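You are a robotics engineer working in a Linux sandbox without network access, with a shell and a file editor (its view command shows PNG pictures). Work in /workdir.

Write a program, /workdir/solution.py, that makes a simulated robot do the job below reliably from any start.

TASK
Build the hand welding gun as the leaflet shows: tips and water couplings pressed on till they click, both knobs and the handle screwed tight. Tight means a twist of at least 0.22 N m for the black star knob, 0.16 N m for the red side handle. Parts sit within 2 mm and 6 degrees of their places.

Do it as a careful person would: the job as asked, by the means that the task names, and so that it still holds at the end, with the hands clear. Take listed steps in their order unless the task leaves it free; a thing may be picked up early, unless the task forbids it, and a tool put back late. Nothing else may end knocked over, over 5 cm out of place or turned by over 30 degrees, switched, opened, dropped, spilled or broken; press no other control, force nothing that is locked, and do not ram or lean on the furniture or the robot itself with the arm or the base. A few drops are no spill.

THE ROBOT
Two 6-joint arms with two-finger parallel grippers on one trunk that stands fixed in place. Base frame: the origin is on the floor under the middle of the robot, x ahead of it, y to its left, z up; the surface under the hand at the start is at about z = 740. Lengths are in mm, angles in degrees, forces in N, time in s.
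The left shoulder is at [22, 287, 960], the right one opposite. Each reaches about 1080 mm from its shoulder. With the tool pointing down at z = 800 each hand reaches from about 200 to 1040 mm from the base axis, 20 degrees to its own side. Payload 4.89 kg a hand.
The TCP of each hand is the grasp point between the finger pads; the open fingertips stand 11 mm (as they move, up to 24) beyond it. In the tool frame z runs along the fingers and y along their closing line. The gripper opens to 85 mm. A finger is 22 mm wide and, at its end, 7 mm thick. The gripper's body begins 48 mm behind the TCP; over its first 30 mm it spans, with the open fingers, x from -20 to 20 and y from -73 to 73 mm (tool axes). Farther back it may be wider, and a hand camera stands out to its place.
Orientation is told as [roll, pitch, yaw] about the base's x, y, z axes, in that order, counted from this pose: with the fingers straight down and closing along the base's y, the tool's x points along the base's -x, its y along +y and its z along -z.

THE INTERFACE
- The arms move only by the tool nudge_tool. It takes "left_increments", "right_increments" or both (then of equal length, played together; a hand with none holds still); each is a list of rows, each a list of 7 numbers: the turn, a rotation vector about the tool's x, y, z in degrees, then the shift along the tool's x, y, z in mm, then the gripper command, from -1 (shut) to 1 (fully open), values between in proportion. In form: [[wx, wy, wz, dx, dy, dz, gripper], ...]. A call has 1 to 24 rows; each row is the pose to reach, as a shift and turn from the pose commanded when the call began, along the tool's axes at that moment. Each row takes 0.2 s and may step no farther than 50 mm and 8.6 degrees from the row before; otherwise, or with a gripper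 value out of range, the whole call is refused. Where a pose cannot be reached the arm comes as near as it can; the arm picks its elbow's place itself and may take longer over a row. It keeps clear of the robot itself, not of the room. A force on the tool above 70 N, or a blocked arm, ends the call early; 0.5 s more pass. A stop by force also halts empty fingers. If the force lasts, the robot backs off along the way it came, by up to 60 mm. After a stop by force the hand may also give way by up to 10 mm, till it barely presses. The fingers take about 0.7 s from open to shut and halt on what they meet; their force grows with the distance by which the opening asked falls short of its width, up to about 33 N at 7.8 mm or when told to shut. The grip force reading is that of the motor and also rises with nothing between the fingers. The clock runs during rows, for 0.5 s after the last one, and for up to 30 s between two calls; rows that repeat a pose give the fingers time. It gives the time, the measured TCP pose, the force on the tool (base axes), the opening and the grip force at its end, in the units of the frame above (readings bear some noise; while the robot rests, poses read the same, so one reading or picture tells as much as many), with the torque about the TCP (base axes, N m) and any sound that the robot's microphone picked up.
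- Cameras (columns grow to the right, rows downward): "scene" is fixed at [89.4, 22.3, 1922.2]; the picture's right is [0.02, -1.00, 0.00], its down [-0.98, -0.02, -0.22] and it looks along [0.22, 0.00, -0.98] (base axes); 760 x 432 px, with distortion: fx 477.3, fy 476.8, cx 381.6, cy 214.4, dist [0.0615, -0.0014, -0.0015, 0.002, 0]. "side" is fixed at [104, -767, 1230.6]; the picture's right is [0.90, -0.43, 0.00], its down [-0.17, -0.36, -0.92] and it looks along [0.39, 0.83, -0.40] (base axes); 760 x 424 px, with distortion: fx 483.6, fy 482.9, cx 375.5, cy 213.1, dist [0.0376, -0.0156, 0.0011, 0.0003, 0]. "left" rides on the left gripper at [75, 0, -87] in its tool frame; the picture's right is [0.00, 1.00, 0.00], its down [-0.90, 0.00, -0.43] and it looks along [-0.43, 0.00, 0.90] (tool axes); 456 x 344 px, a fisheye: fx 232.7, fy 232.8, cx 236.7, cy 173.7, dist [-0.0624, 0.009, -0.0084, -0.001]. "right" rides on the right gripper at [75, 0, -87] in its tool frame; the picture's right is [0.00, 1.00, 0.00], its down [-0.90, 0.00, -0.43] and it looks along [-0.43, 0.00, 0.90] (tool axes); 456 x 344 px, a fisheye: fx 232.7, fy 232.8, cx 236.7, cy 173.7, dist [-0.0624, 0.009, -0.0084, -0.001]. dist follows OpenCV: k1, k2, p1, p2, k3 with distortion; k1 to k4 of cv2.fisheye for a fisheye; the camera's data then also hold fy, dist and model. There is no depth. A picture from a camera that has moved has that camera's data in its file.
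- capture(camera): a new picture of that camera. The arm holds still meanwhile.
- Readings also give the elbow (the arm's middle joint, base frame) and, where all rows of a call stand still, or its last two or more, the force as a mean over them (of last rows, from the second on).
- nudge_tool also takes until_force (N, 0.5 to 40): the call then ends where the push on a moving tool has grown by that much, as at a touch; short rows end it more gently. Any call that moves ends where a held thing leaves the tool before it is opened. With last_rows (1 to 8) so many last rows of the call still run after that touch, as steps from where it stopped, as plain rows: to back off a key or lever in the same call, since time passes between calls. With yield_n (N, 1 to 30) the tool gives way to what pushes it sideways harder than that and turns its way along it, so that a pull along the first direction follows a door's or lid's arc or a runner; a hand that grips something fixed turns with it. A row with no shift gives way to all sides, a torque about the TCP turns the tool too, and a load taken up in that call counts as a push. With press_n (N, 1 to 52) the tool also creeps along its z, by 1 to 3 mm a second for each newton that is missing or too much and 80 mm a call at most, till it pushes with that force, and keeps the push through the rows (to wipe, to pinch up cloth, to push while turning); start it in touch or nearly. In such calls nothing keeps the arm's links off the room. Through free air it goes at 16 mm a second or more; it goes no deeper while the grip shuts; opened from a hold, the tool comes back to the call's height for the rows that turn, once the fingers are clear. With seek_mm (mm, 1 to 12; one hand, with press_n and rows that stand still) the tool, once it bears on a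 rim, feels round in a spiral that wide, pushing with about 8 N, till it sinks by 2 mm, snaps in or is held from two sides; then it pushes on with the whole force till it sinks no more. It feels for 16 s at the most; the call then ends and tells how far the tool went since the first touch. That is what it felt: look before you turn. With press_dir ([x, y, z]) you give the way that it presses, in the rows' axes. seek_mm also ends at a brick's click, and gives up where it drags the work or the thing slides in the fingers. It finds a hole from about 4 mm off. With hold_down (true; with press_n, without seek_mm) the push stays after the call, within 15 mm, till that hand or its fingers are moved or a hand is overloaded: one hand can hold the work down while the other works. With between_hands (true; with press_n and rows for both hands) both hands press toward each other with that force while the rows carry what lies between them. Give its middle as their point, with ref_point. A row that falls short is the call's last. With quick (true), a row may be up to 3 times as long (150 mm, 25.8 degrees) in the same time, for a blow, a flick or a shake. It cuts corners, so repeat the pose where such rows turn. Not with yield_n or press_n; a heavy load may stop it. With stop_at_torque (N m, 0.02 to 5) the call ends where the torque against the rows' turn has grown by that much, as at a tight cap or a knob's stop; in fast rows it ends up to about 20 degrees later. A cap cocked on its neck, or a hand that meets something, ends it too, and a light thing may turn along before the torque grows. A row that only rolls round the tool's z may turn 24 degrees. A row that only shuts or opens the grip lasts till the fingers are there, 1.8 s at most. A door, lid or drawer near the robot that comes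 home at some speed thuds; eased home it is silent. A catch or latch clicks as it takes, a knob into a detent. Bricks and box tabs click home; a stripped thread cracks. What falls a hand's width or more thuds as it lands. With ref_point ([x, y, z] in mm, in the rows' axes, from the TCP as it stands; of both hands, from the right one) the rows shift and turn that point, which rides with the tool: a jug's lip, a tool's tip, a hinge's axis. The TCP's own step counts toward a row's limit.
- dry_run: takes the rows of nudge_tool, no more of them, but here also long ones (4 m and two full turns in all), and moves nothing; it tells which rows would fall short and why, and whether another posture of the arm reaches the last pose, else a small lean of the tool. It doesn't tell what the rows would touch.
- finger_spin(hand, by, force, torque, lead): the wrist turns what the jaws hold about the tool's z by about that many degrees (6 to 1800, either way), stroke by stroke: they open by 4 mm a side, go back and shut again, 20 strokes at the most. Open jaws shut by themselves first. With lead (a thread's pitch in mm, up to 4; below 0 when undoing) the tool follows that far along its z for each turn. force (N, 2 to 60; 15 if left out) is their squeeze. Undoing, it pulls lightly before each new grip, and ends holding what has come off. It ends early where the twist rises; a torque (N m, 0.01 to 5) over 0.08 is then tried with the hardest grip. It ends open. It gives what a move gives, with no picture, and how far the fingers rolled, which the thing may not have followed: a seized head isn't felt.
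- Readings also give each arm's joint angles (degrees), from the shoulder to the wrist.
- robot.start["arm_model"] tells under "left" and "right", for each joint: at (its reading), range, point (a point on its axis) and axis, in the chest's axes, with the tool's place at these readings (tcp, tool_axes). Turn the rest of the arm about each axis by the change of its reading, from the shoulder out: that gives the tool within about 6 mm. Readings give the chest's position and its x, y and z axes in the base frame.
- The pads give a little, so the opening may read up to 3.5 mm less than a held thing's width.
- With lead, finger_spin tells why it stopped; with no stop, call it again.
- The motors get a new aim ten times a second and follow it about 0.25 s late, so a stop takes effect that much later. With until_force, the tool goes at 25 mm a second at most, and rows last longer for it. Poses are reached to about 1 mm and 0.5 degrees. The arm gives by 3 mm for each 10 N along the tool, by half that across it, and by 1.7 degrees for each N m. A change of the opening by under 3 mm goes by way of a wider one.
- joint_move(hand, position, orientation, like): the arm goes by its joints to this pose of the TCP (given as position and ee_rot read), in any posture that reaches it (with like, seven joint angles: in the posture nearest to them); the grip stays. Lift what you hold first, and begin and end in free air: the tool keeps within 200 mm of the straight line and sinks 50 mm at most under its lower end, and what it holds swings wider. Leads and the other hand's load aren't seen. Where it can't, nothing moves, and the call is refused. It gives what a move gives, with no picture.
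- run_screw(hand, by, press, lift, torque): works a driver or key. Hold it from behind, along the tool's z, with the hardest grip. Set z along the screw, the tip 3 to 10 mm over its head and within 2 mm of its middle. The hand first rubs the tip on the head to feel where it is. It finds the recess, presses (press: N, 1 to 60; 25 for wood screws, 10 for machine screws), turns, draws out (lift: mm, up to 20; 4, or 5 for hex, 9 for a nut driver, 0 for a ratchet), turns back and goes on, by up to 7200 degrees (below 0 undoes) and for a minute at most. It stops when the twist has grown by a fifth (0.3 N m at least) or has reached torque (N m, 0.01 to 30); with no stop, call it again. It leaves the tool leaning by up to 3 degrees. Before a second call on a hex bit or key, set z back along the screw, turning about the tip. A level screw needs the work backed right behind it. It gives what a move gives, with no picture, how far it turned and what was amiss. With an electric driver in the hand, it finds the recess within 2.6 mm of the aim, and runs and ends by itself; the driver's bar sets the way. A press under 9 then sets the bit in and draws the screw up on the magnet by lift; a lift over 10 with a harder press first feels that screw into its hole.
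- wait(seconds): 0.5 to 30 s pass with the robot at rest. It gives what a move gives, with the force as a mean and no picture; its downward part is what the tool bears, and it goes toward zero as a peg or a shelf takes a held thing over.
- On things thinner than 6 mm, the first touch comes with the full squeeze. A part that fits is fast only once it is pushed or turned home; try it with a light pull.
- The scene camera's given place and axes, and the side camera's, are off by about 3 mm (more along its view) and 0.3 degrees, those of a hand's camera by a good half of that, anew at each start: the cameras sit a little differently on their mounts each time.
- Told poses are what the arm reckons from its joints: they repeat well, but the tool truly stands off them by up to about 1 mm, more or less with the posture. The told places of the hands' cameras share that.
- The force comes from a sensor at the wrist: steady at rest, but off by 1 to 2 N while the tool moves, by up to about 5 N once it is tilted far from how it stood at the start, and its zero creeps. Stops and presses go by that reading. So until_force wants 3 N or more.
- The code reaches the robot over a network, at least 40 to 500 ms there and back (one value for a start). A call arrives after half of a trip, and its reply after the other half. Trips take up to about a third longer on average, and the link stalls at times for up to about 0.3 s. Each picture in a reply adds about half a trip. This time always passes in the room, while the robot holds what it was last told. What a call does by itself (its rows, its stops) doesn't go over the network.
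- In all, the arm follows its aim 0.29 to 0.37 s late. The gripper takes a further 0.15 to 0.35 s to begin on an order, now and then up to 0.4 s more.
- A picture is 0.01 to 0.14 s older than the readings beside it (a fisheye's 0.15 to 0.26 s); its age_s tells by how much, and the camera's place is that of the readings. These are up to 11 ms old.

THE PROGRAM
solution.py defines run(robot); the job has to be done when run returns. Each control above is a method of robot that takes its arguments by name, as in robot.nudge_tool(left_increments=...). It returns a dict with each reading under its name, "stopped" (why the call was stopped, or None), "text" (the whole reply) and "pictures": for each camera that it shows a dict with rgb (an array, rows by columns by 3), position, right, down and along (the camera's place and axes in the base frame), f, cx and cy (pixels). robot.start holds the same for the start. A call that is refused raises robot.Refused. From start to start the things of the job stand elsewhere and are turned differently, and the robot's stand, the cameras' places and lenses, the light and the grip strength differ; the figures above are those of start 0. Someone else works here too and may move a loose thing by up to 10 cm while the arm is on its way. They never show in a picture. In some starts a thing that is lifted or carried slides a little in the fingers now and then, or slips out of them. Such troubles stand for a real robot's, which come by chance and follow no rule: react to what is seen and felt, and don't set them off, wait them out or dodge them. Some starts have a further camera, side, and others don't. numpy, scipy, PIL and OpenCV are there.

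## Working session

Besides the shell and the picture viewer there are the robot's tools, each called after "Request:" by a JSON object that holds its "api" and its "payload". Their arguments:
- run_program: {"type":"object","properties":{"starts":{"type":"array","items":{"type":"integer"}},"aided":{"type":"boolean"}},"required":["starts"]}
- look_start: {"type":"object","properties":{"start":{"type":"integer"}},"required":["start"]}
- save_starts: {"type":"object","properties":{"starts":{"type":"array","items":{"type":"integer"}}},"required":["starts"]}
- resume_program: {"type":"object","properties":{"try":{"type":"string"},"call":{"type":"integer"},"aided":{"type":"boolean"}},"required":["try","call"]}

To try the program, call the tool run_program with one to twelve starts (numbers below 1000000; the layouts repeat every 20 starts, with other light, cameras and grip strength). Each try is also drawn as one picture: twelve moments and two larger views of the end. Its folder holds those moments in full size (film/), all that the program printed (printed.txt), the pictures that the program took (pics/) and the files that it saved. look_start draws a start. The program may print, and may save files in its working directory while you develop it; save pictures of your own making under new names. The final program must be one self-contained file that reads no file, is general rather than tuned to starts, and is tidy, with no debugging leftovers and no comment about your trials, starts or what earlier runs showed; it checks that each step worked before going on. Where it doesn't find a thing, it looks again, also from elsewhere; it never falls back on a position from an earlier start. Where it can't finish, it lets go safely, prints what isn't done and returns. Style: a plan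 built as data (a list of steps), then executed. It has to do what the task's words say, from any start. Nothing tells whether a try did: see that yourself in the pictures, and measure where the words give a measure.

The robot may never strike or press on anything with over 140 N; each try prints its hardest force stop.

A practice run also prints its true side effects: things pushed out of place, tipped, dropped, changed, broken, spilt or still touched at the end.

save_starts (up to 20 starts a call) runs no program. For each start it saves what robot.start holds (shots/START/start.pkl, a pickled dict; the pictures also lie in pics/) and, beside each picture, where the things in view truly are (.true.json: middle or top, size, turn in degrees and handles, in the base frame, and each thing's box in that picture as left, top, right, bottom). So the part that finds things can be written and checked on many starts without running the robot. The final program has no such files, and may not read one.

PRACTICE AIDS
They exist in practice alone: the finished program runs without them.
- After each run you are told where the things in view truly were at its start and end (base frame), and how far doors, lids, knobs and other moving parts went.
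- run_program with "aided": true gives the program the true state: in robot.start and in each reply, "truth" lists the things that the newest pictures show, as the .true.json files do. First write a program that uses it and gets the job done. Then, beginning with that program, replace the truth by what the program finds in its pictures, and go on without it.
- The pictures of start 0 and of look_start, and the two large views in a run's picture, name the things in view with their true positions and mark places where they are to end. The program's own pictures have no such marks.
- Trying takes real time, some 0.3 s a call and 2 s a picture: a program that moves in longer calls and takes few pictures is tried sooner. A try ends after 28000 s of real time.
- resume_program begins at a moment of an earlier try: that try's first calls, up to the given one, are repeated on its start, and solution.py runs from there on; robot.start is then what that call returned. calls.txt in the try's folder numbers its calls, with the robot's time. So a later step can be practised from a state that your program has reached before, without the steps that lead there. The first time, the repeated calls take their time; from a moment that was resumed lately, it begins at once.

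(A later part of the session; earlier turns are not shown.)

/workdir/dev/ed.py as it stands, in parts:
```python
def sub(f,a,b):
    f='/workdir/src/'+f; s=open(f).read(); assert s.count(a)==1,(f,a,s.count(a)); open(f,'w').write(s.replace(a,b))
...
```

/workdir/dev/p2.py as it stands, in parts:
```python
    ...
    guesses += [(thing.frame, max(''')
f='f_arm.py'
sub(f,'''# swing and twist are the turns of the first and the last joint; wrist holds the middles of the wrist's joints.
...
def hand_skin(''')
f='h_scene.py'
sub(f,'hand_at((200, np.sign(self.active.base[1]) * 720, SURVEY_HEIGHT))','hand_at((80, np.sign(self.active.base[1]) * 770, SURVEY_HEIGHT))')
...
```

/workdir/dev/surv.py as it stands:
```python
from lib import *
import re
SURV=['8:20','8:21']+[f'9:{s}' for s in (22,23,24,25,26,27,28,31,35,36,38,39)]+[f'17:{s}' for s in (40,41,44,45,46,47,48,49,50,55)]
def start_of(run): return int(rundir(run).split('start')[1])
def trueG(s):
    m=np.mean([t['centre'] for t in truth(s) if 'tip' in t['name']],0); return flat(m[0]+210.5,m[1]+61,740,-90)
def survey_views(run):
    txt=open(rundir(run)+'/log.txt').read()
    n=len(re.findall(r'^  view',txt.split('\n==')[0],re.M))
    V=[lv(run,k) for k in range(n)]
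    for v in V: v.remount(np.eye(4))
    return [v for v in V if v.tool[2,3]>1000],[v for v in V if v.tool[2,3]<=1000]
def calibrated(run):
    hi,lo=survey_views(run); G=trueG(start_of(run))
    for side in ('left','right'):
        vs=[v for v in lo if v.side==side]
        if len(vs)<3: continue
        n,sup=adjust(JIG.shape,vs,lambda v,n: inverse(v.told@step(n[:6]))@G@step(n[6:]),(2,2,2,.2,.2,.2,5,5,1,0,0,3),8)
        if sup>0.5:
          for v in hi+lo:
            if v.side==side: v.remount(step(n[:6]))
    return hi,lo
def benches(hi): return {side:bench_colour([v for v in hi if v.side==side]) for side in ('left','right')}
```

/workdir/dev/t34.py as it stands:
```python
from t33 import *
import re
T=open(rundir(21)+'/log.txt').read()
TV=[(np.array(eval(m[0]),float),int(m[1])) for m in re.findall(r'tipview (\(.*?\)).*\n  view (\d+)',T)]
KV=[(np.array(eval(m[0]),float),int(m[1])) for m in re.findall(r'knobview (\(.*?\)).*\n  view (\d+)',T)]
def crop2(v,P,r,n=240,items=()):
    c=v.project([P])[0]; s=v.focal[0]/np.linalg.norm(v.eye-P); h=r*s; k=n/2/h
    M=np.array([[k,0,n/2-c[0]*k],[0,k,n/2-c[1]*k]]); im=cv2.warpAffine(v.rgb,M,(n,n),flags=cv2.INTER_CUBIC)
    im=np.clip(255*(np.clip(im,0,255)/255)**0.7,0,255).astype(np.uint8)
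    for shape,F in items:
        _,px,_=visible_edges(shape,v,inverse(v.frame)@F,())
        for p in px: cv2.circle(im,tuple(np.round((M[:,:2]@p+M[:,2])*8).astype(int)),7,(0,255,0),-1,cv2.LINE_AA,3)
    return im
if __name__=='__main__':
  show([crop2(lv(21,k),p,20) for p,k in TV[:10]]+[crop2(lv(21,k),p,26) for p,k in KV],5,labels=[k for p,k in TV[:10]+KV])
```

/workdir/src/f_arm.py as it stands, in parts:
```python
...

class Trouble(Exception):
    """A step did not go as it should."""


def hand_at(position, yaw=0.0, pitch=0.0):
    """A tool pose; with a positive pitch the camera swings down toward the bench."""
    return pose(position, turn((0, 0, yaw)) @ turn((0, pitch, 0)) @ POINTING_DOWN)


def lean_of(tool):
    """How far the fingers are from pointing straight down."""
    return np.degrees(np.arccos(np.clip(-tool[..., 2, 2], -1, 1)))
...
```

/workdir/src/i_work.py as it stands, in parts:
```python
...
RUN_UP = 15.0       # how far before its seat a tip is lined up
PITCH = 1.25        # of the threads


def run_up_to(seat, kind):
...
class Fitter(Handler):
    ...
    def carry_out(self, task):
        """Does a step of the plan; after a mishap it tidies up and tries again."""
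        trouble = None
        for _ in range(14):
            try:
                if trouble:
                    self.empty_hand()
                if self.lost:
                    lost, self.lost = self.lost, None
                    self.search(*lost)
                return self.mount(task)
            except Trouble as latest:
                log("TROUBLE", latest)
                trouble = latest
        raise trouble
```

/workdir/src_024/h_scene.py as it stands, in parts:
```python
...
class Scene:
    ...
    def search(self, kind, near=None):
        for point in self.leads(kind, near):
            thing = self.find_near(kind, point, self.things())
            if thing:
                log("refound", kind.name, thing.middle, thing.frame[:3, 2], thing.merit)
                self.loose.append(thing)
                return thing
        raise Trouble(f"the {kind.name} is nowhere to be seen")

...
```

View /workdir/t.png

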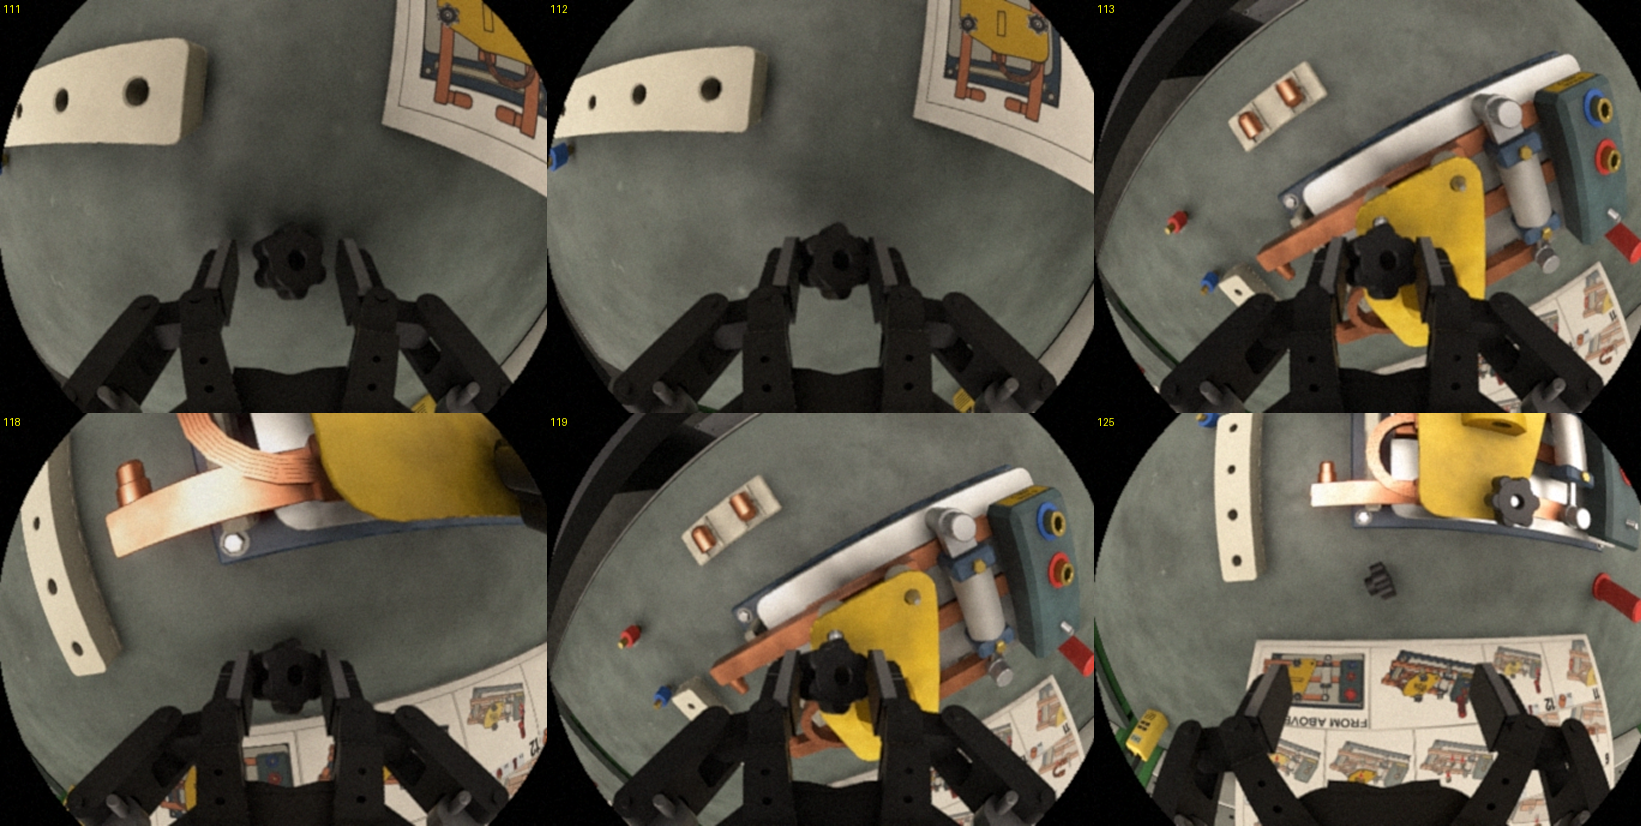

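```bash
cd /workdir/dev; cat t38.py | head -40; timeout 500 python3 t38.py 2>&1 | cut -c1-220 | tail -40
```

```text
from surv import *
from t34 import crop2
def bench_of(run):
    hi,lo=survey_views(run); return benches(hi)
def cands(run,ks,kind,near,known=()):
    V=[lv(run,k) for k in ks]; near=np.array(near[:2],float)
    ev=Evidence(V,bench_of(run),near-130,near+130,[t for t in known if t.kind is not TRAY])
    C=sorted(sightings(ev,kind,1,list(known),()),key=lambda t:-t.merit)
    return V,ev,C
def tilt(F): return round(np.degrees(np.arccos(np.clip(F[2,2],-1,1))))
if __name__=='__main__':
  ims=[];L=[]
  for run,ks,near in [('20:67',[107],(388,-65)),('20:67',[108],(388,-65)),('20:67',[109,110,111],(388,-65)),('20:67',[136],(388,-65)),('20:67',[140],(388,-65)),('20:67',[141],(388,-65)),('20:67',[146],(388,-65)),('20:67',[151],None),('20:67',[156],None),('20:67',[162],None),
      ('20:76',[103],(576,139)),('20:76',[104],(576,139)),('20:76',[109],(576,139)),('20:76',[124,125,126],(576,139)),('20:76',[99],None)]:
    if near is None: v=lv(run,ks[0]); near=apply(v.tool,(0,0,70))
    V,ev,C=cands(run,ks,KNOB,near)
    print(run,ks,' | '.join(f'{tilt(t.frame)} {t.middle[:2].round()} {bearing(t.frame[:3,2]):.0f} s{ev.score(KNOB,t.frame):.2f} m{t.merit:.2f}' for t in C[:3]))
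    if C: ims.append(crop2(V[0],C[0].middle,30,items=[(KNOB.shape,C[0].frame)])); L.append(f'{ks[0]} t{tilt(C[0].frame)}')
  show(ims,5,labels=L)
20:67 [107] 50 [392. -62.] 30 s0.77 m0.15 | 50 [392. -62.] 30 s0.76 m0.15 | 90 [391. -63.] 30 s0.70 m0.08
20:67 [108] 0 [399. -58.] 0 s0.67 m0.07 | 50 [404. -57.] -153 s0.70 m0.06 | 50 [409. -57.] 177 s0.72 m0.05
20:67 [109, 110, 111] 50 [391. -63.] 30 s0.81 m0.18 | 50 [391. -63.] 29 s0.81 m0.17 | 90 [390. -62.] 25 s0.80 m0.11
20:67 [136] 50 [390. -63.] 30 s0.85 m0.26 | 50 [390. -63.] 30 s0.85 m0.25 | 0 [392. -62.] 0 s0.77 m0.14
20:67 [140] 50 [388. -63.] 22 s0.79 m0.16 | 90 [385. -63.] -10 s0.74 m0.07 | 90 [386. -65.] 32 s0.77 m0.07
20:67 [141] 50 [388. -63.] 22 s0.79 m0.22 | 50 [388. -63.] 23 s0.79 m0.22 | 0 [390. -62.] 0 s0.74 m0.13
20:67 [146] 50 [389. -63.] 24 s0.83 m0.25 | 50 [389. -63.] 24 s0.83 m0.25 | 0 [391. -62.] 0 s0.78 m0.16
20:67 [151] 180 [395. -63.] 1 s0.88 m0.25 | 0 [396. -64.] 0 s0.79 m0.17 | 50 [394. -63.] -29 s0.82 m0.12
20:67 [156] 90 [385. -60.] -16 s0.78 m0.15 | 90 [385. -60.] -16 s0.77 m0.15 | 90 [393. -62.] 165 s0.71 m0.11
20:67 [162] 0 [390. -61.] 0 s0.86 m0.26 | 50 [392. -62.] 146 s0.80 m0.09 | 50 [392. -60.] -148 s0.80 m0.09
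20:76 [103] 50 [580. 102.] 61 s0.76 m0.12 | 50 [578. 101.] 78 s0.78 m0.07 | 90 [578.  97.] 62 s0.78 m0.06
20:76 [104] 50 [580. 101.] 61 s0.71 m0.13 | 50 [580. 101.] 61 s0.70 m0.13 | 0 [585. 109.] 0 s0.73 m0.10
20:76 [109] 0 [717.  31.] 0 s0.64 m0.05 | 90 [714.  24.] -93 s0.63 m0.03 | 0 [679.  23.] 0 s0.51 m0.02
20:76 [124, 125, 126] 90 [576. 139.] 115 s0.81 m0.16 | 50 [576. 140.] 116 s0.74 m0.11 | 90 [575. 140.] -51 s0.74 m0.08
20:76 [99] 0 [467.  84.] 0 s0.82 m0.19 | 50 [468.  86.] -119 s0.76 m0.07 | 180 [468.  87.] -25 s0.72 m0.07
```

```bash
cd /workdir/dev; python3 - <<'E'
from ed import *
sub('f_arm.py','''class Trouble(Exception):
    """A step did not go as it should."""
''','''class Trouble(Exception):
    """A step did not go as it should."""

    weight = 1          # how many of a step's tries it uses up


class Missing(Trouble):
    """A search of the whole bench has not turned a part up."""

    weight = 5
''')
sub('h_scene.py','raise Trouble(f"the {kind.name} is nowhere to be seen")','raise Missing(f"the {kind.name} is nowhere to be seen")')
sub('i_work.py','''        trouble = None
        for _ in range(14):
''','''        trouble, tries = None, TRIES
        while tries > 0:
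''')
sub('i_work.py','''                trouble = latest
''','''                trouble, tries = latest, tries - latest.weight
''')
sub('i_work.py','''PITCH = 1.25        # of the threads
''','''PITCH = 1.25        # of the threads
TRIES = 14          # at each step
''')
E
./mk.sh dev/stress.py; timeout 400 python3 mock.py 35 44 2>&1 | tail
```

```text
44 OK 115s rows 1407 [('short arm on', 15)] long arm:l5/l15; uncovering star knob; star knob:r1/l0; tip:r3/l0; tip:r4/l0; side hand:r1/l0; red coupl:r0/l0; blue coup:r0/l0 UNSOLVED 6 [('unsolved', 'right', array([ 115., -680., 1001.]), 0), ('unsolved', 'right', array([ 143., -671.,  982.]), 0)]
35 OK 133s rows 1489 [('red coupling', 20)] flanged b:l5/l0; side plat:l5/l15; detour inf True; detour inf True; detour 17.1 False; red coupl:l17/l60 UNSOLVED 10 [('unsolved', 'left', array([ 657., -265.,  851.]), 0), ('unsolved', 'left', array([ 657., -265.,  837.]), 0)]
```

Request:
{"api": "run_program", "payload": {"starts": [112,113,114,115,116,117,118,119,120,121,122,123]}}

```text
start 112: the program ran to its end; ended at 2164 s after 962 calls; force stops 0; side effects: none; picture: runs/025_start112/film.png
truly, at the start (base frame, mm): flanged bush middle [354.0, -342.0, 750.0], turned -168.0 degrees; short copper arm middle [492.0, 426.0, 748.0], turned -97.0 degrees; long copper arm middle [394.0, 437.0, 760.0], turned -78.0 degrees; air cylinder middle [591.0, 424.0, 759.0], turned -167.0 degrees; clevis pin middle [395.0, -35.0, 758.0], turned -140.0 degrees; clevis pin middle [456.0, -56.0, 758.0], turned 138.0 degrees; copper shunt middle [739.0, 582.0, 747.0], turned -40.0 degrees; steel collar middle [489.0, -158.0, 746.0], turned 92.0 degrees; steel collar middle [340.0, 154.0, 746.0], turned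 172.0 degrees; nylon spacer middle [731.0, -91.0, 753.0], turned -131.0 degrees; nylon spacer middle [394.0, 221.0, 753.0], turned -171.0 degrees; nylon spacer middle [694.0, 32.0, 753.0], turned 47.0 degrees; yellow side plate middle [602.0, -207.0, 758.0], turned -88.0 degrees; copper gun tip middle [385.0, 81.0, 756.0], turned -90.0 degrees; copper gun tip middle [385.0, 37.0, 756.0], turned -90.0 degrees; black star knob middle [454.0, -259.0, 751.0], turned -57.0 degrees
truly, at the end (base frame, mm): flanged bush middle [595.0, 120.0, 786.0], turned -123.0 degrees; short copper arm middle [493.0, 81.0, 790.0], turned -90.0 degrees; long copper arm middle [590.0, 102.0, 802.0], turned -90.0 degrees; air cylinder middle [530.0, 203.0, 805.0], turned -90.0 degrees; clevis pin middle [595.0, 203.0, 804.0], turned -69.0 degrees; clevis pin middle [465.0, 203.0, 804.0], turned 93.0 degrees; copper shunt middle [567.0, 60.0, 805.0], turned -90.0 degrees; steel collar middle [595.0, 79.0, 818.0], turned 122.0 degrees; steel collar middle [538.0, 79.0, 818.0], turned 172.0 degrees; nylon spacer middle [595.0, 120.0, 811.0], turned -116.0 degrees; nylon spacer middle [485.0, 105.0, 811.0], turned 174.0 degrees; nylon spacer middle [485.0, 155.0, 811.0], turned 46.0 degrees; yellow side plate middle [540.0, 117.0, 842.0], turned -90.0 degrees; copper gun tip middle [566.0, 1.0, 790.0], turned 90.0 degrees; copper gun tip middle [116.0, 149.0, 54.0], turned -146.0 degrees; black star knob middle [595.0, 120.0, 839.0], turned -85.0 degrees
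Stopped: the tip is nowhere to be seen. Not done: tip on the short arm; side handle; red coupling; blue coupling

start 113: the program ran to its end; ended at 1739 s after 721 calls; force stops 0; side effects: none; picture: runs/025_start113/film.png
truly, at the start (base frame, mm): flanged bush middle [374.0, -77.0, 750.0], turned -93.0 degrees; short copper arm middle [438.0, 463.0, 748.0], turned -97.0 degrees; long copper arm middle [335.0, 414.0, 760.0], turned -78.0 degrees; air cylinder middle [522.0, 476.0, 759.0], turned 16.0 degrees; clevis pin middle [634.0, 239.0, 758.0], turned 79.0 degrees; clevis pin middle [450.0, -47.0, 758.0], turned -33.0 degrees; copper shunt middle [722.0, 527.0, 747.0], turned 49.0 degrees; steel collar middle [602.0, 99.0, 746.0], turned 75.0 degrees; steel collar middle [301.0, -13.0, 746.0], turned 134.0 degrees; nylon spacer middle [619.0, -30.0, 753.0], turned 127.0 degrees; nylon spacer middle [401.0, -9.0, 753.0], turned -157.0 degrees; nylon spacer middle [415.0, -342.0, 753.0], turned -143.0 degrees; yellow side plate middle [597.0, -186.0, 758.0], turned -65.0 degrees; copper gun tip middle [335.0, 81.0, 756.0], turned -90.0 degrees; copper gun tip middle [335.0, 37.0, 756.0], turned -90.0 degrees; black star knob middle [312.0, -165.0, 751.0], turned 179.0 degrees
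truly, at the end (base frame, mm): flanged bush middle [545.0, 120.0, 786.0], turned -15.0 degrees; short copper arm middle [444.0, 80.0, 790.0], turned -90.0 degrees; long copper arm middle [540.0, 102.0, 802.0], turned -90.0 degrees; air cylinder middle [480.0, 203.0, 805.0], turned -90.0 degrees; clevis pin middle [415.0, 203.0, 804.0], turned 50.0 degrees; clevis pin middle [545.0, 203.0, 804.0], turned -3.0 degrees; copper shunt middle [517.0, 61.0, 805.0], turned -89.0 degrees; steel collar middle [488.0, 79.0, 818.0], turned 0.0 degrees; steel collar middle [546.0, 79.0, 818.0], turned 160.0 degrees; nylon spacer middle [435.0, 155.0, 811.0], turned 141.0 degrees; nylon spacer middle [435.0, 105.0, 811.0], turned -172.0 degrees; nylon spacer middle [545.0, 120.0, 811.0], turned -113.0 degrees; yellow side plate middle [490.0, 117.0, 842.0], turned -90.0 degrees; copper gun tip middle [465.0, 1.0, 790.0], turned -90.0 degrees; copper gun tip middle [517.0, 1.0, 790.0], turned -90.0 degrees; black star knob middle [435.0, 105.0, 839.0], turned 180.0 degrees
The gun is built.

start 114: the program ran to its end; ended at 2003 s after 856 calls; force stops 0; side effects: hg knob on the floor; picture: runs/025_start114/film.png
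truly, at the start (base frame, mm): flanged bush middle [260.0, -193.0, 750.0], turned 179.0 degrees; short copper arm middle [393.0, 595.0, 748.0], turned -94.0 degrees; long copper arm middle [325.0, 642.0, 760.0], turned -92.0 degrees; air cylinder middle [485.0, 592.0, 759.0], turned -177.0 degrees; clevis pin middle [557.0, 138.0, 758.0], turned -171.0 degrees; clevis pin middle [418.0, 90.0, 758.0], turned 42.0 degrees; copper shunt middle [568.0, 783.0, 747.0], turned 68.0 degrees; steel collar middle [303.0, 76.0, 746.0], turned -162.0 degrees; steel collar middle [260.0, -22.0, 746.0], turned 134.0 degrees; nylon spacer middle [574.0, 253.0, 753.0], turned -155.0 degrees; nylon spacer middle [475.0, -46.0, 753.0], turned -103.0 degrees; nylon spacer middle [594.0, 71.0, 753.0], turned -92.0 degrees; yellow side plate middle [589.0, -108.0, 758.0], turned 174.0 degrees; copper gun tip middle [285.0, 231.0, 756.0], turned -90.0 degrees; copper gun tip middle [285.0, 187.0, 756.0], turned -90.0 degrees; black star knob middle [403.0, -80.0, 751.0], turned 3.0 degrees
truly, at the end (base frame, mm): flanged bush middle [495.0, 270.0, 786.0], turned -120.0 degrees; short copper arm middle [394.0, 230.0, 790.0], turned -90.0 degrees; long copper arm middle [490.0, 252.0, 802.0], turned -90.0 degrees; air cylinder middle [430.0, 353.0, 805.0], turned -90.0 degrees; clevis pin middle [365.0, 353.0, 804.0], turned -143.0 degrees; clevis pin middle [495.0, 353.0, 804.0], turned 116.0 degrees; copper shunt middle [467.0, 211.0, 805.0], turned -90.0 degrees; steel collar middle [495.0, 229.0, 818.0], turned 127.0 degrees; steel collar middle [438.0, 229.0, 818.0], turned 139.0 degrees; nylon spacer middle [385.0, 305.0, 811.0], turned -169.0 degrees; nylon spacer middle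 [495.0, 270.0, 811.0], turned -48.0 degrees; nylon spacer middle [385.0, 255.0, 811.0], turned -76.0 degrees; yellow side plate middle [440.0, 267.0, 842.0], turned -90.0 degrees; copper gun tip middle [285.0, 231.0, 756.0], turned -90.0 degrees; copper gun tip middle [285.0, 187.0, 756.0], turned -90.0 degrees; black star knob middle [495.0, 270.0, 839.0], turned -27.0 degrees
Stopped: the star knob is nowhere to be seen. Not done: knob on the threaded stud; tip on the long arm; tip on the short arm; side handle; red coupling; blue coupling

start 115: the program ran to its end; ended at 2009 s after 794 calls; force stops 0; side effects: none; picture: runs/025_start115/film.png
truly, at the start (base frame, mm): flanged bush middle [655.0, -263.0, 750.0], turned -16.0 degrees; short copper arm middle [667.0, 617.0, 748.0], turned -114.0 degrees; long copper arm middle [567.0, 595.0, 760.0], turned -93.0 degrees; air cylinder middle [785.0, 661.0, 759.0], turned 153.0 degrees; clevis pin middle [605.0, -292.0, 758.0], turned -26.0 degrees; clevis pin middle [589.0, 204.0, 758.0], turned 77.0 degrees; copper shunt middle [918.0, 516.0, 747.0], turned 119.0 degrees; steel collar middle [609.0, -6.0, 746.0], turned -31.0 degrees; steel collar middle [546.0, 280.0, 746.0], turned 125.0 degrees; nylon spacer middle [810.0, 82.0, 753.0], turned -107.0 degrees; nylon spacer middle [857.0, -87.0, 753.0], turned 16.0 degrees; nylon spacer middle [628.0, -214.0, 753.0], turned -18.0 degrees; yellow side plate middle [754.0, -207.0, 758.0], turned -9.0 degrees; copper gun tip middle [535.0, 181.0, 756.0], turned -90.0 degrees; copper gun tip middle [535.0, 137.0, 756.0], turned -90.0 degrees; black star knob middle [783.0, -60.0, 751.0], turned -178.0 degrees
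truly, at the end (base frame, mm): flanged bush middle [745.0, 220.0, 786.0], turned 28.0 degrees; short copper arm middle [643.0, 180.0, 790.0], turned -90.0 degrees; long copper arm middle [740.0, 202.0, 802.0], turned -90.0 degrees; air cylinder middle [680.0, 303.0, 805.0], turned -90.0 degrees; clevis pin middle [745.0, 303.0, 804.0], turned 25.0 degrees; clevis pin middle [615.0, 303.0, 804.0], turned 92.0 degrees; copper shunt middle [717.0, 161.0, 805.0], turned -90.0 degrees; steel collar middle [745.0, 179.0, 818.0], turned -30.0 degrees; steel collar middle [688.0, 179.0, 818.0], turned 109.0 degrees; nylon spacer middle [635.0, 255.0, 811.0], turned 4.0 degrees; nylon spacer middle [635.0, 205.0, 811.0], turned 45.0 degrees; nylon spacer middle [745.0, 220.0, 811.0], turned 11.0 degrees; yellow side plate middle [690.0, 217.0, 842.0], turned -90.0 degrees; copper gun tip middle [664.0, 101.0, 790.0], turned -91.0 degrees; copper gun tip middle [717.0, 101.0, 790.0], turned -90.0 degrees; black star knob middle [745.0, 220.0, 839.0], turned 154.0 degrees
The gun is built.

start 116: the program ran to its end; ended at 1160 s after 576 calls; force stops 0; side effects: none; picture: runs/025_start116/film.png
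truly, at the start (base frame, mm): flanged bush middle [489.0, -270.0, 750.0], turned 28.0 degrees; short copper arm middle [448.0, 611.0, 748.0], turned -118.0 degrees; long copper arm middle [312.0, 566.0, 760.0], turned -89.0 degrees; air cylinder middle [287.0, 350.0, 759.0], turned -180.0 degrees; clevis pin middle [694.0, -47.0, 758.0], turned 165.0 degrees; clevis pin middle [522.0, 67.0, 758.0], turned -40.0 degrees; copper shunt middle [636.0, 512.0, 747.0], turned -87.0 degrees; steel collar middle [259.0, -84.0, 746.0], turned -59.0 degrees; steel collar middle [224.0, 146.0, 746.0], turned -79.0 degrees; nylon spacer middle [324.0, 232.0, 753.0], turned -39.0 degrees; nylon spacer middle [573.0, 160.0, 753.0], turned 145.0 degrees; nylon spacer middle [565.0, 60.0, 753.0], turned -151.0 degrees; yellow side plate middle [482.0, -176.0, 758.0], turned 89.0 degrees; copper gun tip middle [285.0, 181.0, 756.0], turned -90.0 degrees; copper gun tip middle [285.0, 137.0, 756.0], turned -90.0 degrees; black star knob middle [468.0, 84.0, 751.0], turned -85.0 degrees
truly, at the end (base frame, mm): flanged bush middle [495.0, 220.0, 786.0], turned 58.0 degrees; short copper arm middle [394.0, 180.0, 790.0], turned -90.0 degrees; long copper arm middle [490.0, 202.0, 802.0], turned -90.0 degrees; air cylinder middle [308.0, 357.0, 757.0], turned -172.0 degrees; clevis pin middle [694.0, -47.0, 758.0], turned 165.0 degrees; clevis pin middle [522.0, 67.0, 758.0], turned -40.0 degrees; copper shunt middle [636.0, 512.0, 747.0], turned -87.0 degrees; steel collar middle [259.0, -84.0, 746.0], turned -59.0 degrees; steel collar middle [224.0, 146.0, 746.0], turned -79.0 degrees; nylon spacer middle [324.0, 232.0, 753.0], turned -39.0 degrees; nylon spacer middle [573.0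, 160.0, 753.0], turned 145.0 degrees; nylon spacer middle [565.0, 60.0, 753.0], turned -151.0 degrees; yellow side plate middle [482.0, -176.0, 758.0], turned 89.0 degrees; copper gun tip middle [285.0, 181.0, 756.0], turned -90.0 degrees; copper gun tip middle [285.0, 137.0, 756.0], turned -90.0 degrees; black star knob middle [616.0, -59.0, 751.0], turned -90.0 degrees
Stopped: the air cylinder is nowhere to be seen. Not done: air cylinder between post and long arm; clevis pin through the rear lug; clevis pin through the rod's eye; shunt on its two studs; collar on the long arm's stud; collar on the bus bar's stud; spacer on the pivot; spacer on the plain stud; spacer on the threaded stud; side plate on the spacers; knob on the pivot; knob on the threaded stud; tip on the long arm; tip on the short arm; side handle; red coupling; blue coupling

start 117: the program ran to its end; ended at 1503 s after 635 calls; force stops 0; side effects: none; picture: runs/025_start117/film.png
truly, at the start (base frame, mm): flanged bush middle [424.0, 115.0, 750.0], turned -73.0 degrees; short copper arm middle [423.0, 634.0, 748.0], turned -88.0 degrees; long copper arm middle [343.0, 605.0, 760.0], turned -85.0 degrees; air cylinder middle [486.0, 627.0, 759.0], turned -179.0 degrees; clevis pin middle [675.0, 30.0, 758.0], turned -117.0 degrees; clevis pin middle [357.0, -64.0, 758.0], turned -143.0 degrees; copper shunt middle [612.0, 608.0, 747.0], turned 135.0 degrees; steel collar middle [338.0, 124.0, 746.0], turned 89.0 degrees; steel collar middle [344.0, -247.0, 746.0], turned -163.0 degrees; nylon spacer middle [366.0, -190.0, 753.0], turned 151.0 degrees; nylon spacer middle [301.0, 294.0, 753.0], turned 134.0 degrees; nylon spacer middle [325.0, -2.0, 753.0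], turned -78.0 degrees; yellow side plate middle [518.0, -159.0, 758.0], turned -122.0 degrees; copper gun tip middle [335.0, 231.0, 756.0], turned -90.0 degrees; copper gun tip middle [335.0, 187.0, 756.0], turned -90.0 degrees; black star knob middle [395.0, -134.0, 751.0], turned 10.0 degrees
truly, at the end (base frame, mm): flanged bush middle [545.0, 270.0, 787.0], turned -31.0 degrees; short copper arm middle [444.0, 231.0, 790.0], turned -90.0 degrees; long copper arm middle [540.0, 251.0, 802.0], turned -90.0 degrees; air cylinder middle [480.0, 352.0, 805.0], turned -90.0 degrees; clevis pin middle [415.0, 353.0, 804.0], turned -84.0 degrees; clevis pin middle [545.0, 352.0, 804.0], turned -83.0 degrees; copper shunt middle [516.0, 210.0, 805.0], turned -90.0 degrees; steel collar middle [488.0, 229.0, 818.0], turned 104.0 degrees; steel collar middle [546.0, 229.0, 818.0], turned -119.0 degrees; nylon spacer middle [545.0, 270.0, 811.0], turned -164.0 degrees; nylon spacer middle [435.0, 305.0, 811.0], turned 134.0 degrees; nylon spacer middle [435.0, 255.0, 811.0], turned -46.0 degrees; yellow side plate middle [490.0, 267.0, 842.0], turned -90.0 degrees; copper gun tip middle [464.0, 151.0, 789.0], turned -90.0 degrees; copper gun tip middle [517.0, 150.0, 790.0], turned -90.0 degrees; black star knob middle [435.0, 255.0, 839.0], turned -61.0 degrees
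The gun is built.

start 118: the program ran to its end; ended at 1836 s after 703 calls; force stops 0; side effects: none; picture: runs/025_start118/film.png
truly, at the start (base frame, mm): flanged bush middle [490.0, -114.0, 750.0], turned 45.0 degrees; short copper arm middle [360.0, 610.0, 748.0], turned -96.0 degrees; long copper arm middle [265.0, 559.0, 760.0], turned -86.0 degrees; air cylinder middle [525.0, 508.0, 759.0], turned 33.0 degrees; clevis pin middle [571.0, 76.0, 758.0], turned 20.0 degrees; clevis pin middle [526.0, 79.0, 758.0], turned 95.0 degrees; copper shunt middle [582.0, 697.0, 747.0], turned 75.0 degrees; steel collar middle [269.0, -110.0, 746.0], turned -80.0 degrees; steel collar middle [402.0, -106.0, 746.0], turned 20.0 degrees; nylon spacer middle [647.0, -62.0, 753.0], turned -121.0 degrees; nylon spacer middle [314.0, -182.0, 753.0], turned -66.0 degrees; nylon spacer middle [257.0, -38.0, 753.0], turned 137.0 degrees; yellow side plate middle [450.0, -246.0, 758.0], turned 153.0 degrees; copper gun tip middle [285.0, 181.0, 756.0], turned -90.0 degrees; copper gun tip middle [285.0, 137.0, 756.0], turned -90.0 degrees; black star knob middle [340.0, 22.0, 751.0], turned -93.0 degrees
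truly, at the end (base frame, mm): flanged bush middle [495.0, 220.0, 786.0], turned 90.0 degrees; short copper arm middle [393.0, 180.0, 790.0], turned -90.0 degrees; long copper arm middle [490.0, 202.0, 802.0], turned -90.0 degrees; air cylinder middle [429.0, 303.0, 805.0], turned -90.0 degrees; clevis pin middle [494.0, 303.0, 804.0], turned 52.0 degrees; clevis pin middle [365.0, 303.0, 804.0], turned 124.0 degrees; copper shunt middle [467.0, 161.0, 805.0], turned -90.0 degrees; steel collar middle [495.0, 179.0, 818.0], turned -35.0 degrees; steel collar middle [438.0, 179.0, 818.0], turned 51.0 degrees; nylon spacer middle [385.0, 255.0, 811.0], turned -91.0 degrees; nylon spacer middle [385.0, 205.0, 811.0], turned -29.0 degrees; nylon spacer middle [495.0, 220.0, 811.0], turned -177.0 degrees; yellow side plate middle [440.0, 217.0, 842.0], turned -90.0 degrees; copper gun tip middle [467.0, 101.0, 790.0], turned 90.0 degrees; copper gun tip middle [413.0, 101.0, 790.0], turned 90.0 degrees; black star knob middle [385.0, 205.0, 839.0], turned 118.0 degrees
The gun is built.

start 119: the program ran to its end; ended at 970 s after 414 calls; force stops 0; side effects: none; picture: runs/025_start119/film.png
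truly, at the start (base frame, mm): flanged bush middle [688.0, -40.0, 750.0], turned -157.0 degrees; short copper arm middle [375.0, 532.0, 748.0], turned -72.0 degrees; long copper arm middle [267.0, 436.0, 760.0], turned -97.0 degrees; air cylinder middle [466.0, 557.0, 759.0], turned -176.0 degrees; clevis pin middle [616.0, 11.0, 758.0], turned 161.0 degrees; clevis pin middle [573.0, 256.0, 758.0], turned -75.0 degrees; copper shunt middle [641.0, 601.0, 747.0], turned 69.0 degrees; steel collar middle [429.0, 31.0, 746.0], turned -149.0 degrees; steel collar middle [255.0, 196.0, 746.0], turned 112.0 degrees; nylon spacer middle [608.0, -78.0, 753.0], turned -96.0 degrees; nylon spacer middle [594.0, 60.0, 753.0], turned 92.0 degrees; nylon spacer middle [447.0, -168.0, 753.0], turned -172.0 degrees; yellow side plate middle [444.0, -328.0, 758.0], turned -46.0 degrees; copper gun tip middle [285.0, 132.0, 756.0], turned -90.0 degrees; copper gun tip middle [284.0, 88.0, 756.0], turned -90.0 degrees; black star knob middle [318.0, -28.0, 751.0], turned 29.0 degrees
truly, at the end (base frame, mm): flanged bush middle [932.0, 8.0, 752.0], turned 78.0 degrees; short copper arm middle [375.0, 532.0, 748.0], turned -72.0 degrees; long copper arm middle [267.0, 436.0, 760.0], turned -97.0 degrees; air cylinder middle [466.0, 557.0, 759.0], turned -176.0 degrees; clevis pin middle [616.0, 11.0, 758.0], turned 161.0 degrees; clevis pin middle [573.0, 256.0, 758.0], turned -75.0 degrees; copper shunt middle [641.0, 601.0, 747.0], turned 69.0 degrees; steel collar middle [429.0, 31.0, 746.0], turned -149.0 degrees; steel collar middle [255.0, 196.0, 746.0], turned 112.0 degrees; nylon spacer middle [608.0, -78.0, 753.0], turned -96.0 degrees; nylon spacer middle [594.0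, 60.0, 753.0], turned 92.0 degrees; nylon spacer middle [447.0, -168.0, 753.0], turned -172.0 degrees; yellow side plate middle [444.0, -328.0, 758.0], turned -46.0 degrees; copper gun tip middle [285.0, 132.0, 756.0], turned -90.0 degrees; copper gun tip middle [284.0, 88.0, 756.0], turned -90.0 degrees; black star knob middle [318.0, -28.0, 751.0], turned 29.0 degrees
Stopped: the flanged bush is nowhere to be seen. Not done: bush on the pivot; long arm on the bush; short arm on its two studs; air cylinder between post and long arm; clevis pin through the rear lug; clevis pin through the rod's eye; shunt on its two studs; collar on the long arm's stud; collar on the bus bar's stud; spacer on the pivot; spacer on the plain stud; spacer on the threaded stud; side plate on the spacers; knob on the pivot; knob on the threaded stud; tip on the long arm; tip on the short arm; side handle; red coupling; blue coupling

start 120: the program ran to its end; ended at 1659 s after 653 calls; force stops 0; side effects: none; picture: runs/025_start120/film.png
truly, at the start (base frame, mm): flanged bush middle [261.0, 3.0, 750.0], turned -161.0 degrees; short copper arm middle [435.0, 513.0, 748.0], turned -99.0 degrees; long copper arm middle [288.0, 561.0, 760.0], turned -75.0 degrees; air cylinder middle [461.0, 681.0, 759.0], turned -79.0 degrees; clevis pin middle [482.0, 31.0, 758.0], turned -167.0 degrees; clevis pin middle [599.0, 198.0, 758.0], turned -19.0 degrees; copper shunt middle [621.0, 543.0, 747.0], turned -136.0 degrees; steel collar middle [326.0, -276.0, 746.0], turned 78.0 degrees; steel collar middle [453.0, -7.0, 746.0], turned -77.0 degrees; nylon spacer middle [275.0, 330.0, 753.0], turned 104.0 degrees; nylon spacer middle [382.0, -113.0, 753.0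], turned -148.0 degrees; nylon spacer middle [324.0, -66.0, 753.0], turned 175.0 degrees; yellow side plate middle [451.0, -250.0, 758.0], turned 17.0 degrees; copper gun tip middle [285.0, 131.0, 756.0], turned -90.0 degrees; copper gun tip middle [285.0, 87.0, 756.0], turned -90.0 degrees; black star knob middle [307.0, -220.0, 751.0], turned -140.0 degrees
truly, at the end (base frame, mm): flanged bush middle [495.0, 170.0, 786.0], turned -142.0 degrees; short copper arm middle [394.0, 130.0, 790.0], turned -90.0 degrees; long copper arm middle [490.0, 151.0, 802.0], turned -90.0 degrees; air cylinder middle [430.0, 252.0, 805.0], turned -90.0 degrees; clevis pin middle [365.0, 253.0, 804.0], turned 133.0 degrees; clevis pin middle [495.0, 252.0, 804.0], turned -169.0 degrees; copper shunt middle [467.0, 110.0, 805.0], turned -90.0 degrees; steel collar middle [495.0, 128.0, 818.0], turned 119.0 degrees; nylon spacer middle [385.0, 155.0, 811.0], turned 74.0 degrees; nylon spacer middle [385.0, 205.0, 811.0], turned -119.0 degrees; nylon spacer middle [495.0, 170.0, 811.0], turned -154.0 degrees; yellow side plate middle [440.0, 167.0, 842.0], turned -90.0 degrees; copper gun tip middle [414.0, 51.0, 790.0], turned -89.0 degrees; copper gun tip middle [465.0, 50.0, 790.0], turned -90.0 degrees; black star knob middle [385.0, 155.0, 839.0], turned 114.0 degrees; black star knob middle [495.0, 170.0, 839.0], turned -85.0 degrees
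The gun is built.

start 121: the program ran to its end; ended at 1683 s after 653 calls; force stops 0; side effects: none; picture: runs/025_start121/film.png
truly, at the start (base frame, mm): flanged bush middle [613.0, -225.0, 750.0], turned 6.0 degrees; short copper arm middle [407.0, 554.0, 748.0], turned -93.0 degrees; long copper arm middle [317.0, 504.0, 760.0], turned -88.0 degrees; air cylinder middle [522.0, 737.0, 759.0], turned 8.0 degrees; clevis pin middle [537.0, -232.0, 758.0], turned -117.0 degrees; clevis pin middle [331.0, 285.0, 758.0], turned 55.0 degrees; copper shunt middle [772.0, 648.0, 747.0], turned 110.0 degrees; steel collar middle [637.0, 192.0, 746.0], turned 36.0 degrees; steel collar middle [371.0, -203.0, 746.0], turned -149.0 degrees; nylon spacer middle [336.0, -275.0, 753.0], turned 123.0 degrees; nylon spacer middle [370.0, 234.0, 753.0], turned 64.0 degrees; nylon spacer middle [339.0, -10.0, 753.0], turned 55.0 degrees; yellow side plate middle [476.0, -88.0, 758.0], turned -73.0 degrees; copper gun tip middle [335.0, 182.0, 756.0], turned -90.0 degrees; copper gun tip middle [334.0, 138.0, 756.0], turned -90.0 degrees; black star knob middle [530.0, 104.0, 752.0], turned 122.0 degrees
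truly, at the end (base frame, mm): flanged bush middle [545.0, 220.0, 786.0], turned 52.0 degrees; short copper arm middle [444.0, 180.0, 790.0], turned -90.0 degrees; long copper arm middle [540.0, 202.0, 802.0], turned -90.0 degrees; air cylinder middle [479.0, 303.0, 805.0], turned -90.0 degrees; clevis pin middle [415.0, 303.0, 804.0], turned -101.0 degrees; clevis pin middle [545.0, 302.0, 804.0], turned -124.0 degrees; copper shunt middle [516.0, 160.0, 805.0], turned -90.0 degrees; steel collar middle [488.0, 179.0, 818.0], turned 167.0 degrees; steel collar middle [545.0, 178.0, 818.0], turned -92.0 degrees; nylon spacer middle [545.0, 220.0, 811.0], turned 167.0 degrees; nylon spacer middle [435.0, 205.0, 811.0], turned 64.0 degrees; nylon spacer middle [435.0, 255.0, 811.0], turned 87.0 degrees; yellow side plate middle [490.0, 217.0, 842.0], turned -90.0 degrees; copper gun tip middle [464.0, 101.0, 790.0], turned -90.0 degrees; copper gun tip middle [516.0, 101.0, 790.0], turned -90.0 degrees; black star knob middle [545.0, 220.0, 839.0], turned -89.0 degrees
The gun is built.

start 122: the program ran to its end; ended at 1276 s after 590 calls; force stops 0; side effects: none; picture: runs/025_start122/film.png
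truly, at the start (base frame, mm): flanged bush middle [420.0, -229.0, 750.0], turned -44.0 degrees; short copper arm middle [481.0, 480.0, 748.0], turned -84.0 degrees; long copper arm middle [362.0, 518.0, 760.0], turned -91.0 degrees; air cylinder middle [545.0, 338.0, 759.0], turned -84.0 degrees; clevis pin middle [671.0, -50.0, 758.0], turned 83.0 degrees; clevis pin middle [321.0, 218.0, 758.0], turned -107.0 degrees; copper shunt middle [572.0, 480.0, 747.0], turned 86.0 degrees; steel collar middle [583.0, -171.0, 746.0], turned -95.0 degrees; steel collar middle [292.0, -1.0, 746.0], turned -80.0 degrees; nylon spacer middle [603.0, -29.0, 753.0], turned -6.0 degrees; nylon spacer middle [532.0, -25.0, 753.0], turned 72.0 degrees; nylon spacer middle [310.0, -67.0, 753.0], turned 78.0 degrees; yellow side plate middle [580.0, -288.0, 758.0], turned -51.0 degrees; copper gun tip middle [335.0, 82.0, 756.0], turned -90.0 degrees; copper gun tip middle [334.0, 38.0, 756.0], turned -90.0 degrees; black star knob middle [353.0, -239.0, 751.0], turned -84.0 degrees
truly, at the end (base frame, mm): flanged bush middle [545.0, 120.0, 786.0], turned -15.0 degrees; short copper arm middle [444.0, 81.0, 790.0], turned -90.0 degrees; long copper arm middle [540.0, 102.0, 802.0], turned -90.0 degrees; air cylinder middle [567.0, 378.0, 757.0], turned -130.0 degrees; clevis pin middle [671.0, -50.0, 758.0], turned 83.0 degrees; clevis pin middle [321.0, 218.0, 758.0], turned -107.0 degrees; copper shunt middle [572.0, 480.0, 747.0], turned 86.0 degrees; steel collar middle [583.0, -171.0, 746.0], turned -95.0 degrees; steel collar middle [292.0, -1.0, 746.0], turned -80.0 degrees; nylon spacer middle [603.0, -29.0, 753.0], turned -6.0 degrees; nylon spacer middle [532.0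, -25.0, 753.0], turned 72.0 degrees; nylon spacer middle [310.0, -67.0, 753.0], turned 78.0 degrees; yellow side plate middle [580.0, -288.0, 758.0], turned -51.0 degrees; copper gun tip middle [335.0, 82.0, 756.0], turned -90.0 degrees; copper gun tip middle [334.0, 38.0, 756.0], turned -90.0 degrees; black star knob middle [353.0, -239.0, 751.0], turned -84.0 degrees
Stopped: the air cylinder is nowhere to be seen. Not done: air cylinder between post and long arm; clevis pin through the rear lug; clevis pin through the rod's eye; shunt on its two studs; collar on the long arm's stud; collar on the bus bar's stud; spacer on the pivot; spacer on the plain stud; spacer on the threaded stud; side plate on the spacers; knob on the pivot; knob on the threaded stud; tip on the long arm; tip on the short arm; side handle; red coupling; blue coupling

start 123: the program ran to its end; ended at 1807 s after 711 calls; force stops 0; side effects: none; picture: runs/025_start123/film.png
truly, at the start (base frame, mm): flanged bush middle [573.0, -235.0, 750.0], turned 27.0 degrees; short copper arm middle [431.0, 537.0, 748.0], turned -92.0 degrees; long copper arm middle [343.0, 628.0, 760.0], turned -106.0 degrees; air cylinder middle [626.0, 420.0, 759.0], turned 179.0 degrees; clevis pin middle [662.0, 90.0, 758.0], turned 88.0 degrees; clevis pin middle [300.0, 331.0, 758.0], turned 158.0 degrees; copper shunt middle [762.0, 577.0, 747.0], turned 75.0 degrees; steel collar middle [466.0, 63.0, 746.0], turned -140.0 degrees; steel collar middle [515.0, 79.0, 746.0], turned 138.0 degrees; nylon spacer middle [654.0, 306.0, 753.0], turned 147.0 degrees; nylon spacer middle [442.0, -197.0, 753.0], turned 98.0 degrees; nylon spacer middle [319.0, -237.0, 753.0], turned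 151.0 degrees; yellow side plate middle [506.0, -89.0, 758.0], turned -117.0 degrees; copper gun tip middle [335.0, 181.0, 756.0], turned -90.0 degrees; copper gun tip middle [335.0, 137.0, 756.0], turned -90.0 degrees; black star knob middle [299.0, -56.0, 751.0], turned -108.0 degrees
truly, at the end (base frame, mm): flanged bush middle [545.0, 220.0, 786.0], turned 72.0 degrees; short copper arm middle [443.0, 180.0, 790.0], turned -90.0 degrees; long copper arm middle [540.0, 202.0, 802.0], turned -90.0 degrees; air cylinder middle [479.0, 303.0, 805.0], turned -90.0 degrees; clevis pin middle [544.0, 303.0, 804.0], turned -5.0 degrees; clevis pin middle [415.0, 303.0, 804.0], turned 114.0 degrees; copper shunt middle [517.0, 161.0, 805.0], turned -90.0 degrees; steel collar middle [545.0, 179.0, 818.0], turned -125.0 degrees; steel collar middle [488.0, 179.0, 818.0], turned 55.0 degrees; nylon spacer middle [435.0, 205.0, 811.0], turned 147.0 degrees; nylon spacer middle [545.0, 220.0, 811.0], turned 128.0 degrees; nylon spacer middle [435.0, 255.0, 811.0], turned -179.0 degrees; yellow side plate middle [490.0, 217.0, 842.0], turned -90.0 degrees; copper gun tip middle [464.0, 101.0, 790.0], turned -90.0 degrees; copper gun tip middle [517.0, 101.0, 790.0], turned -90.0 degrees; black star knob middle [545.0, 220.0, 839.0], turned -145.0 degrees
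The gun is built.
```

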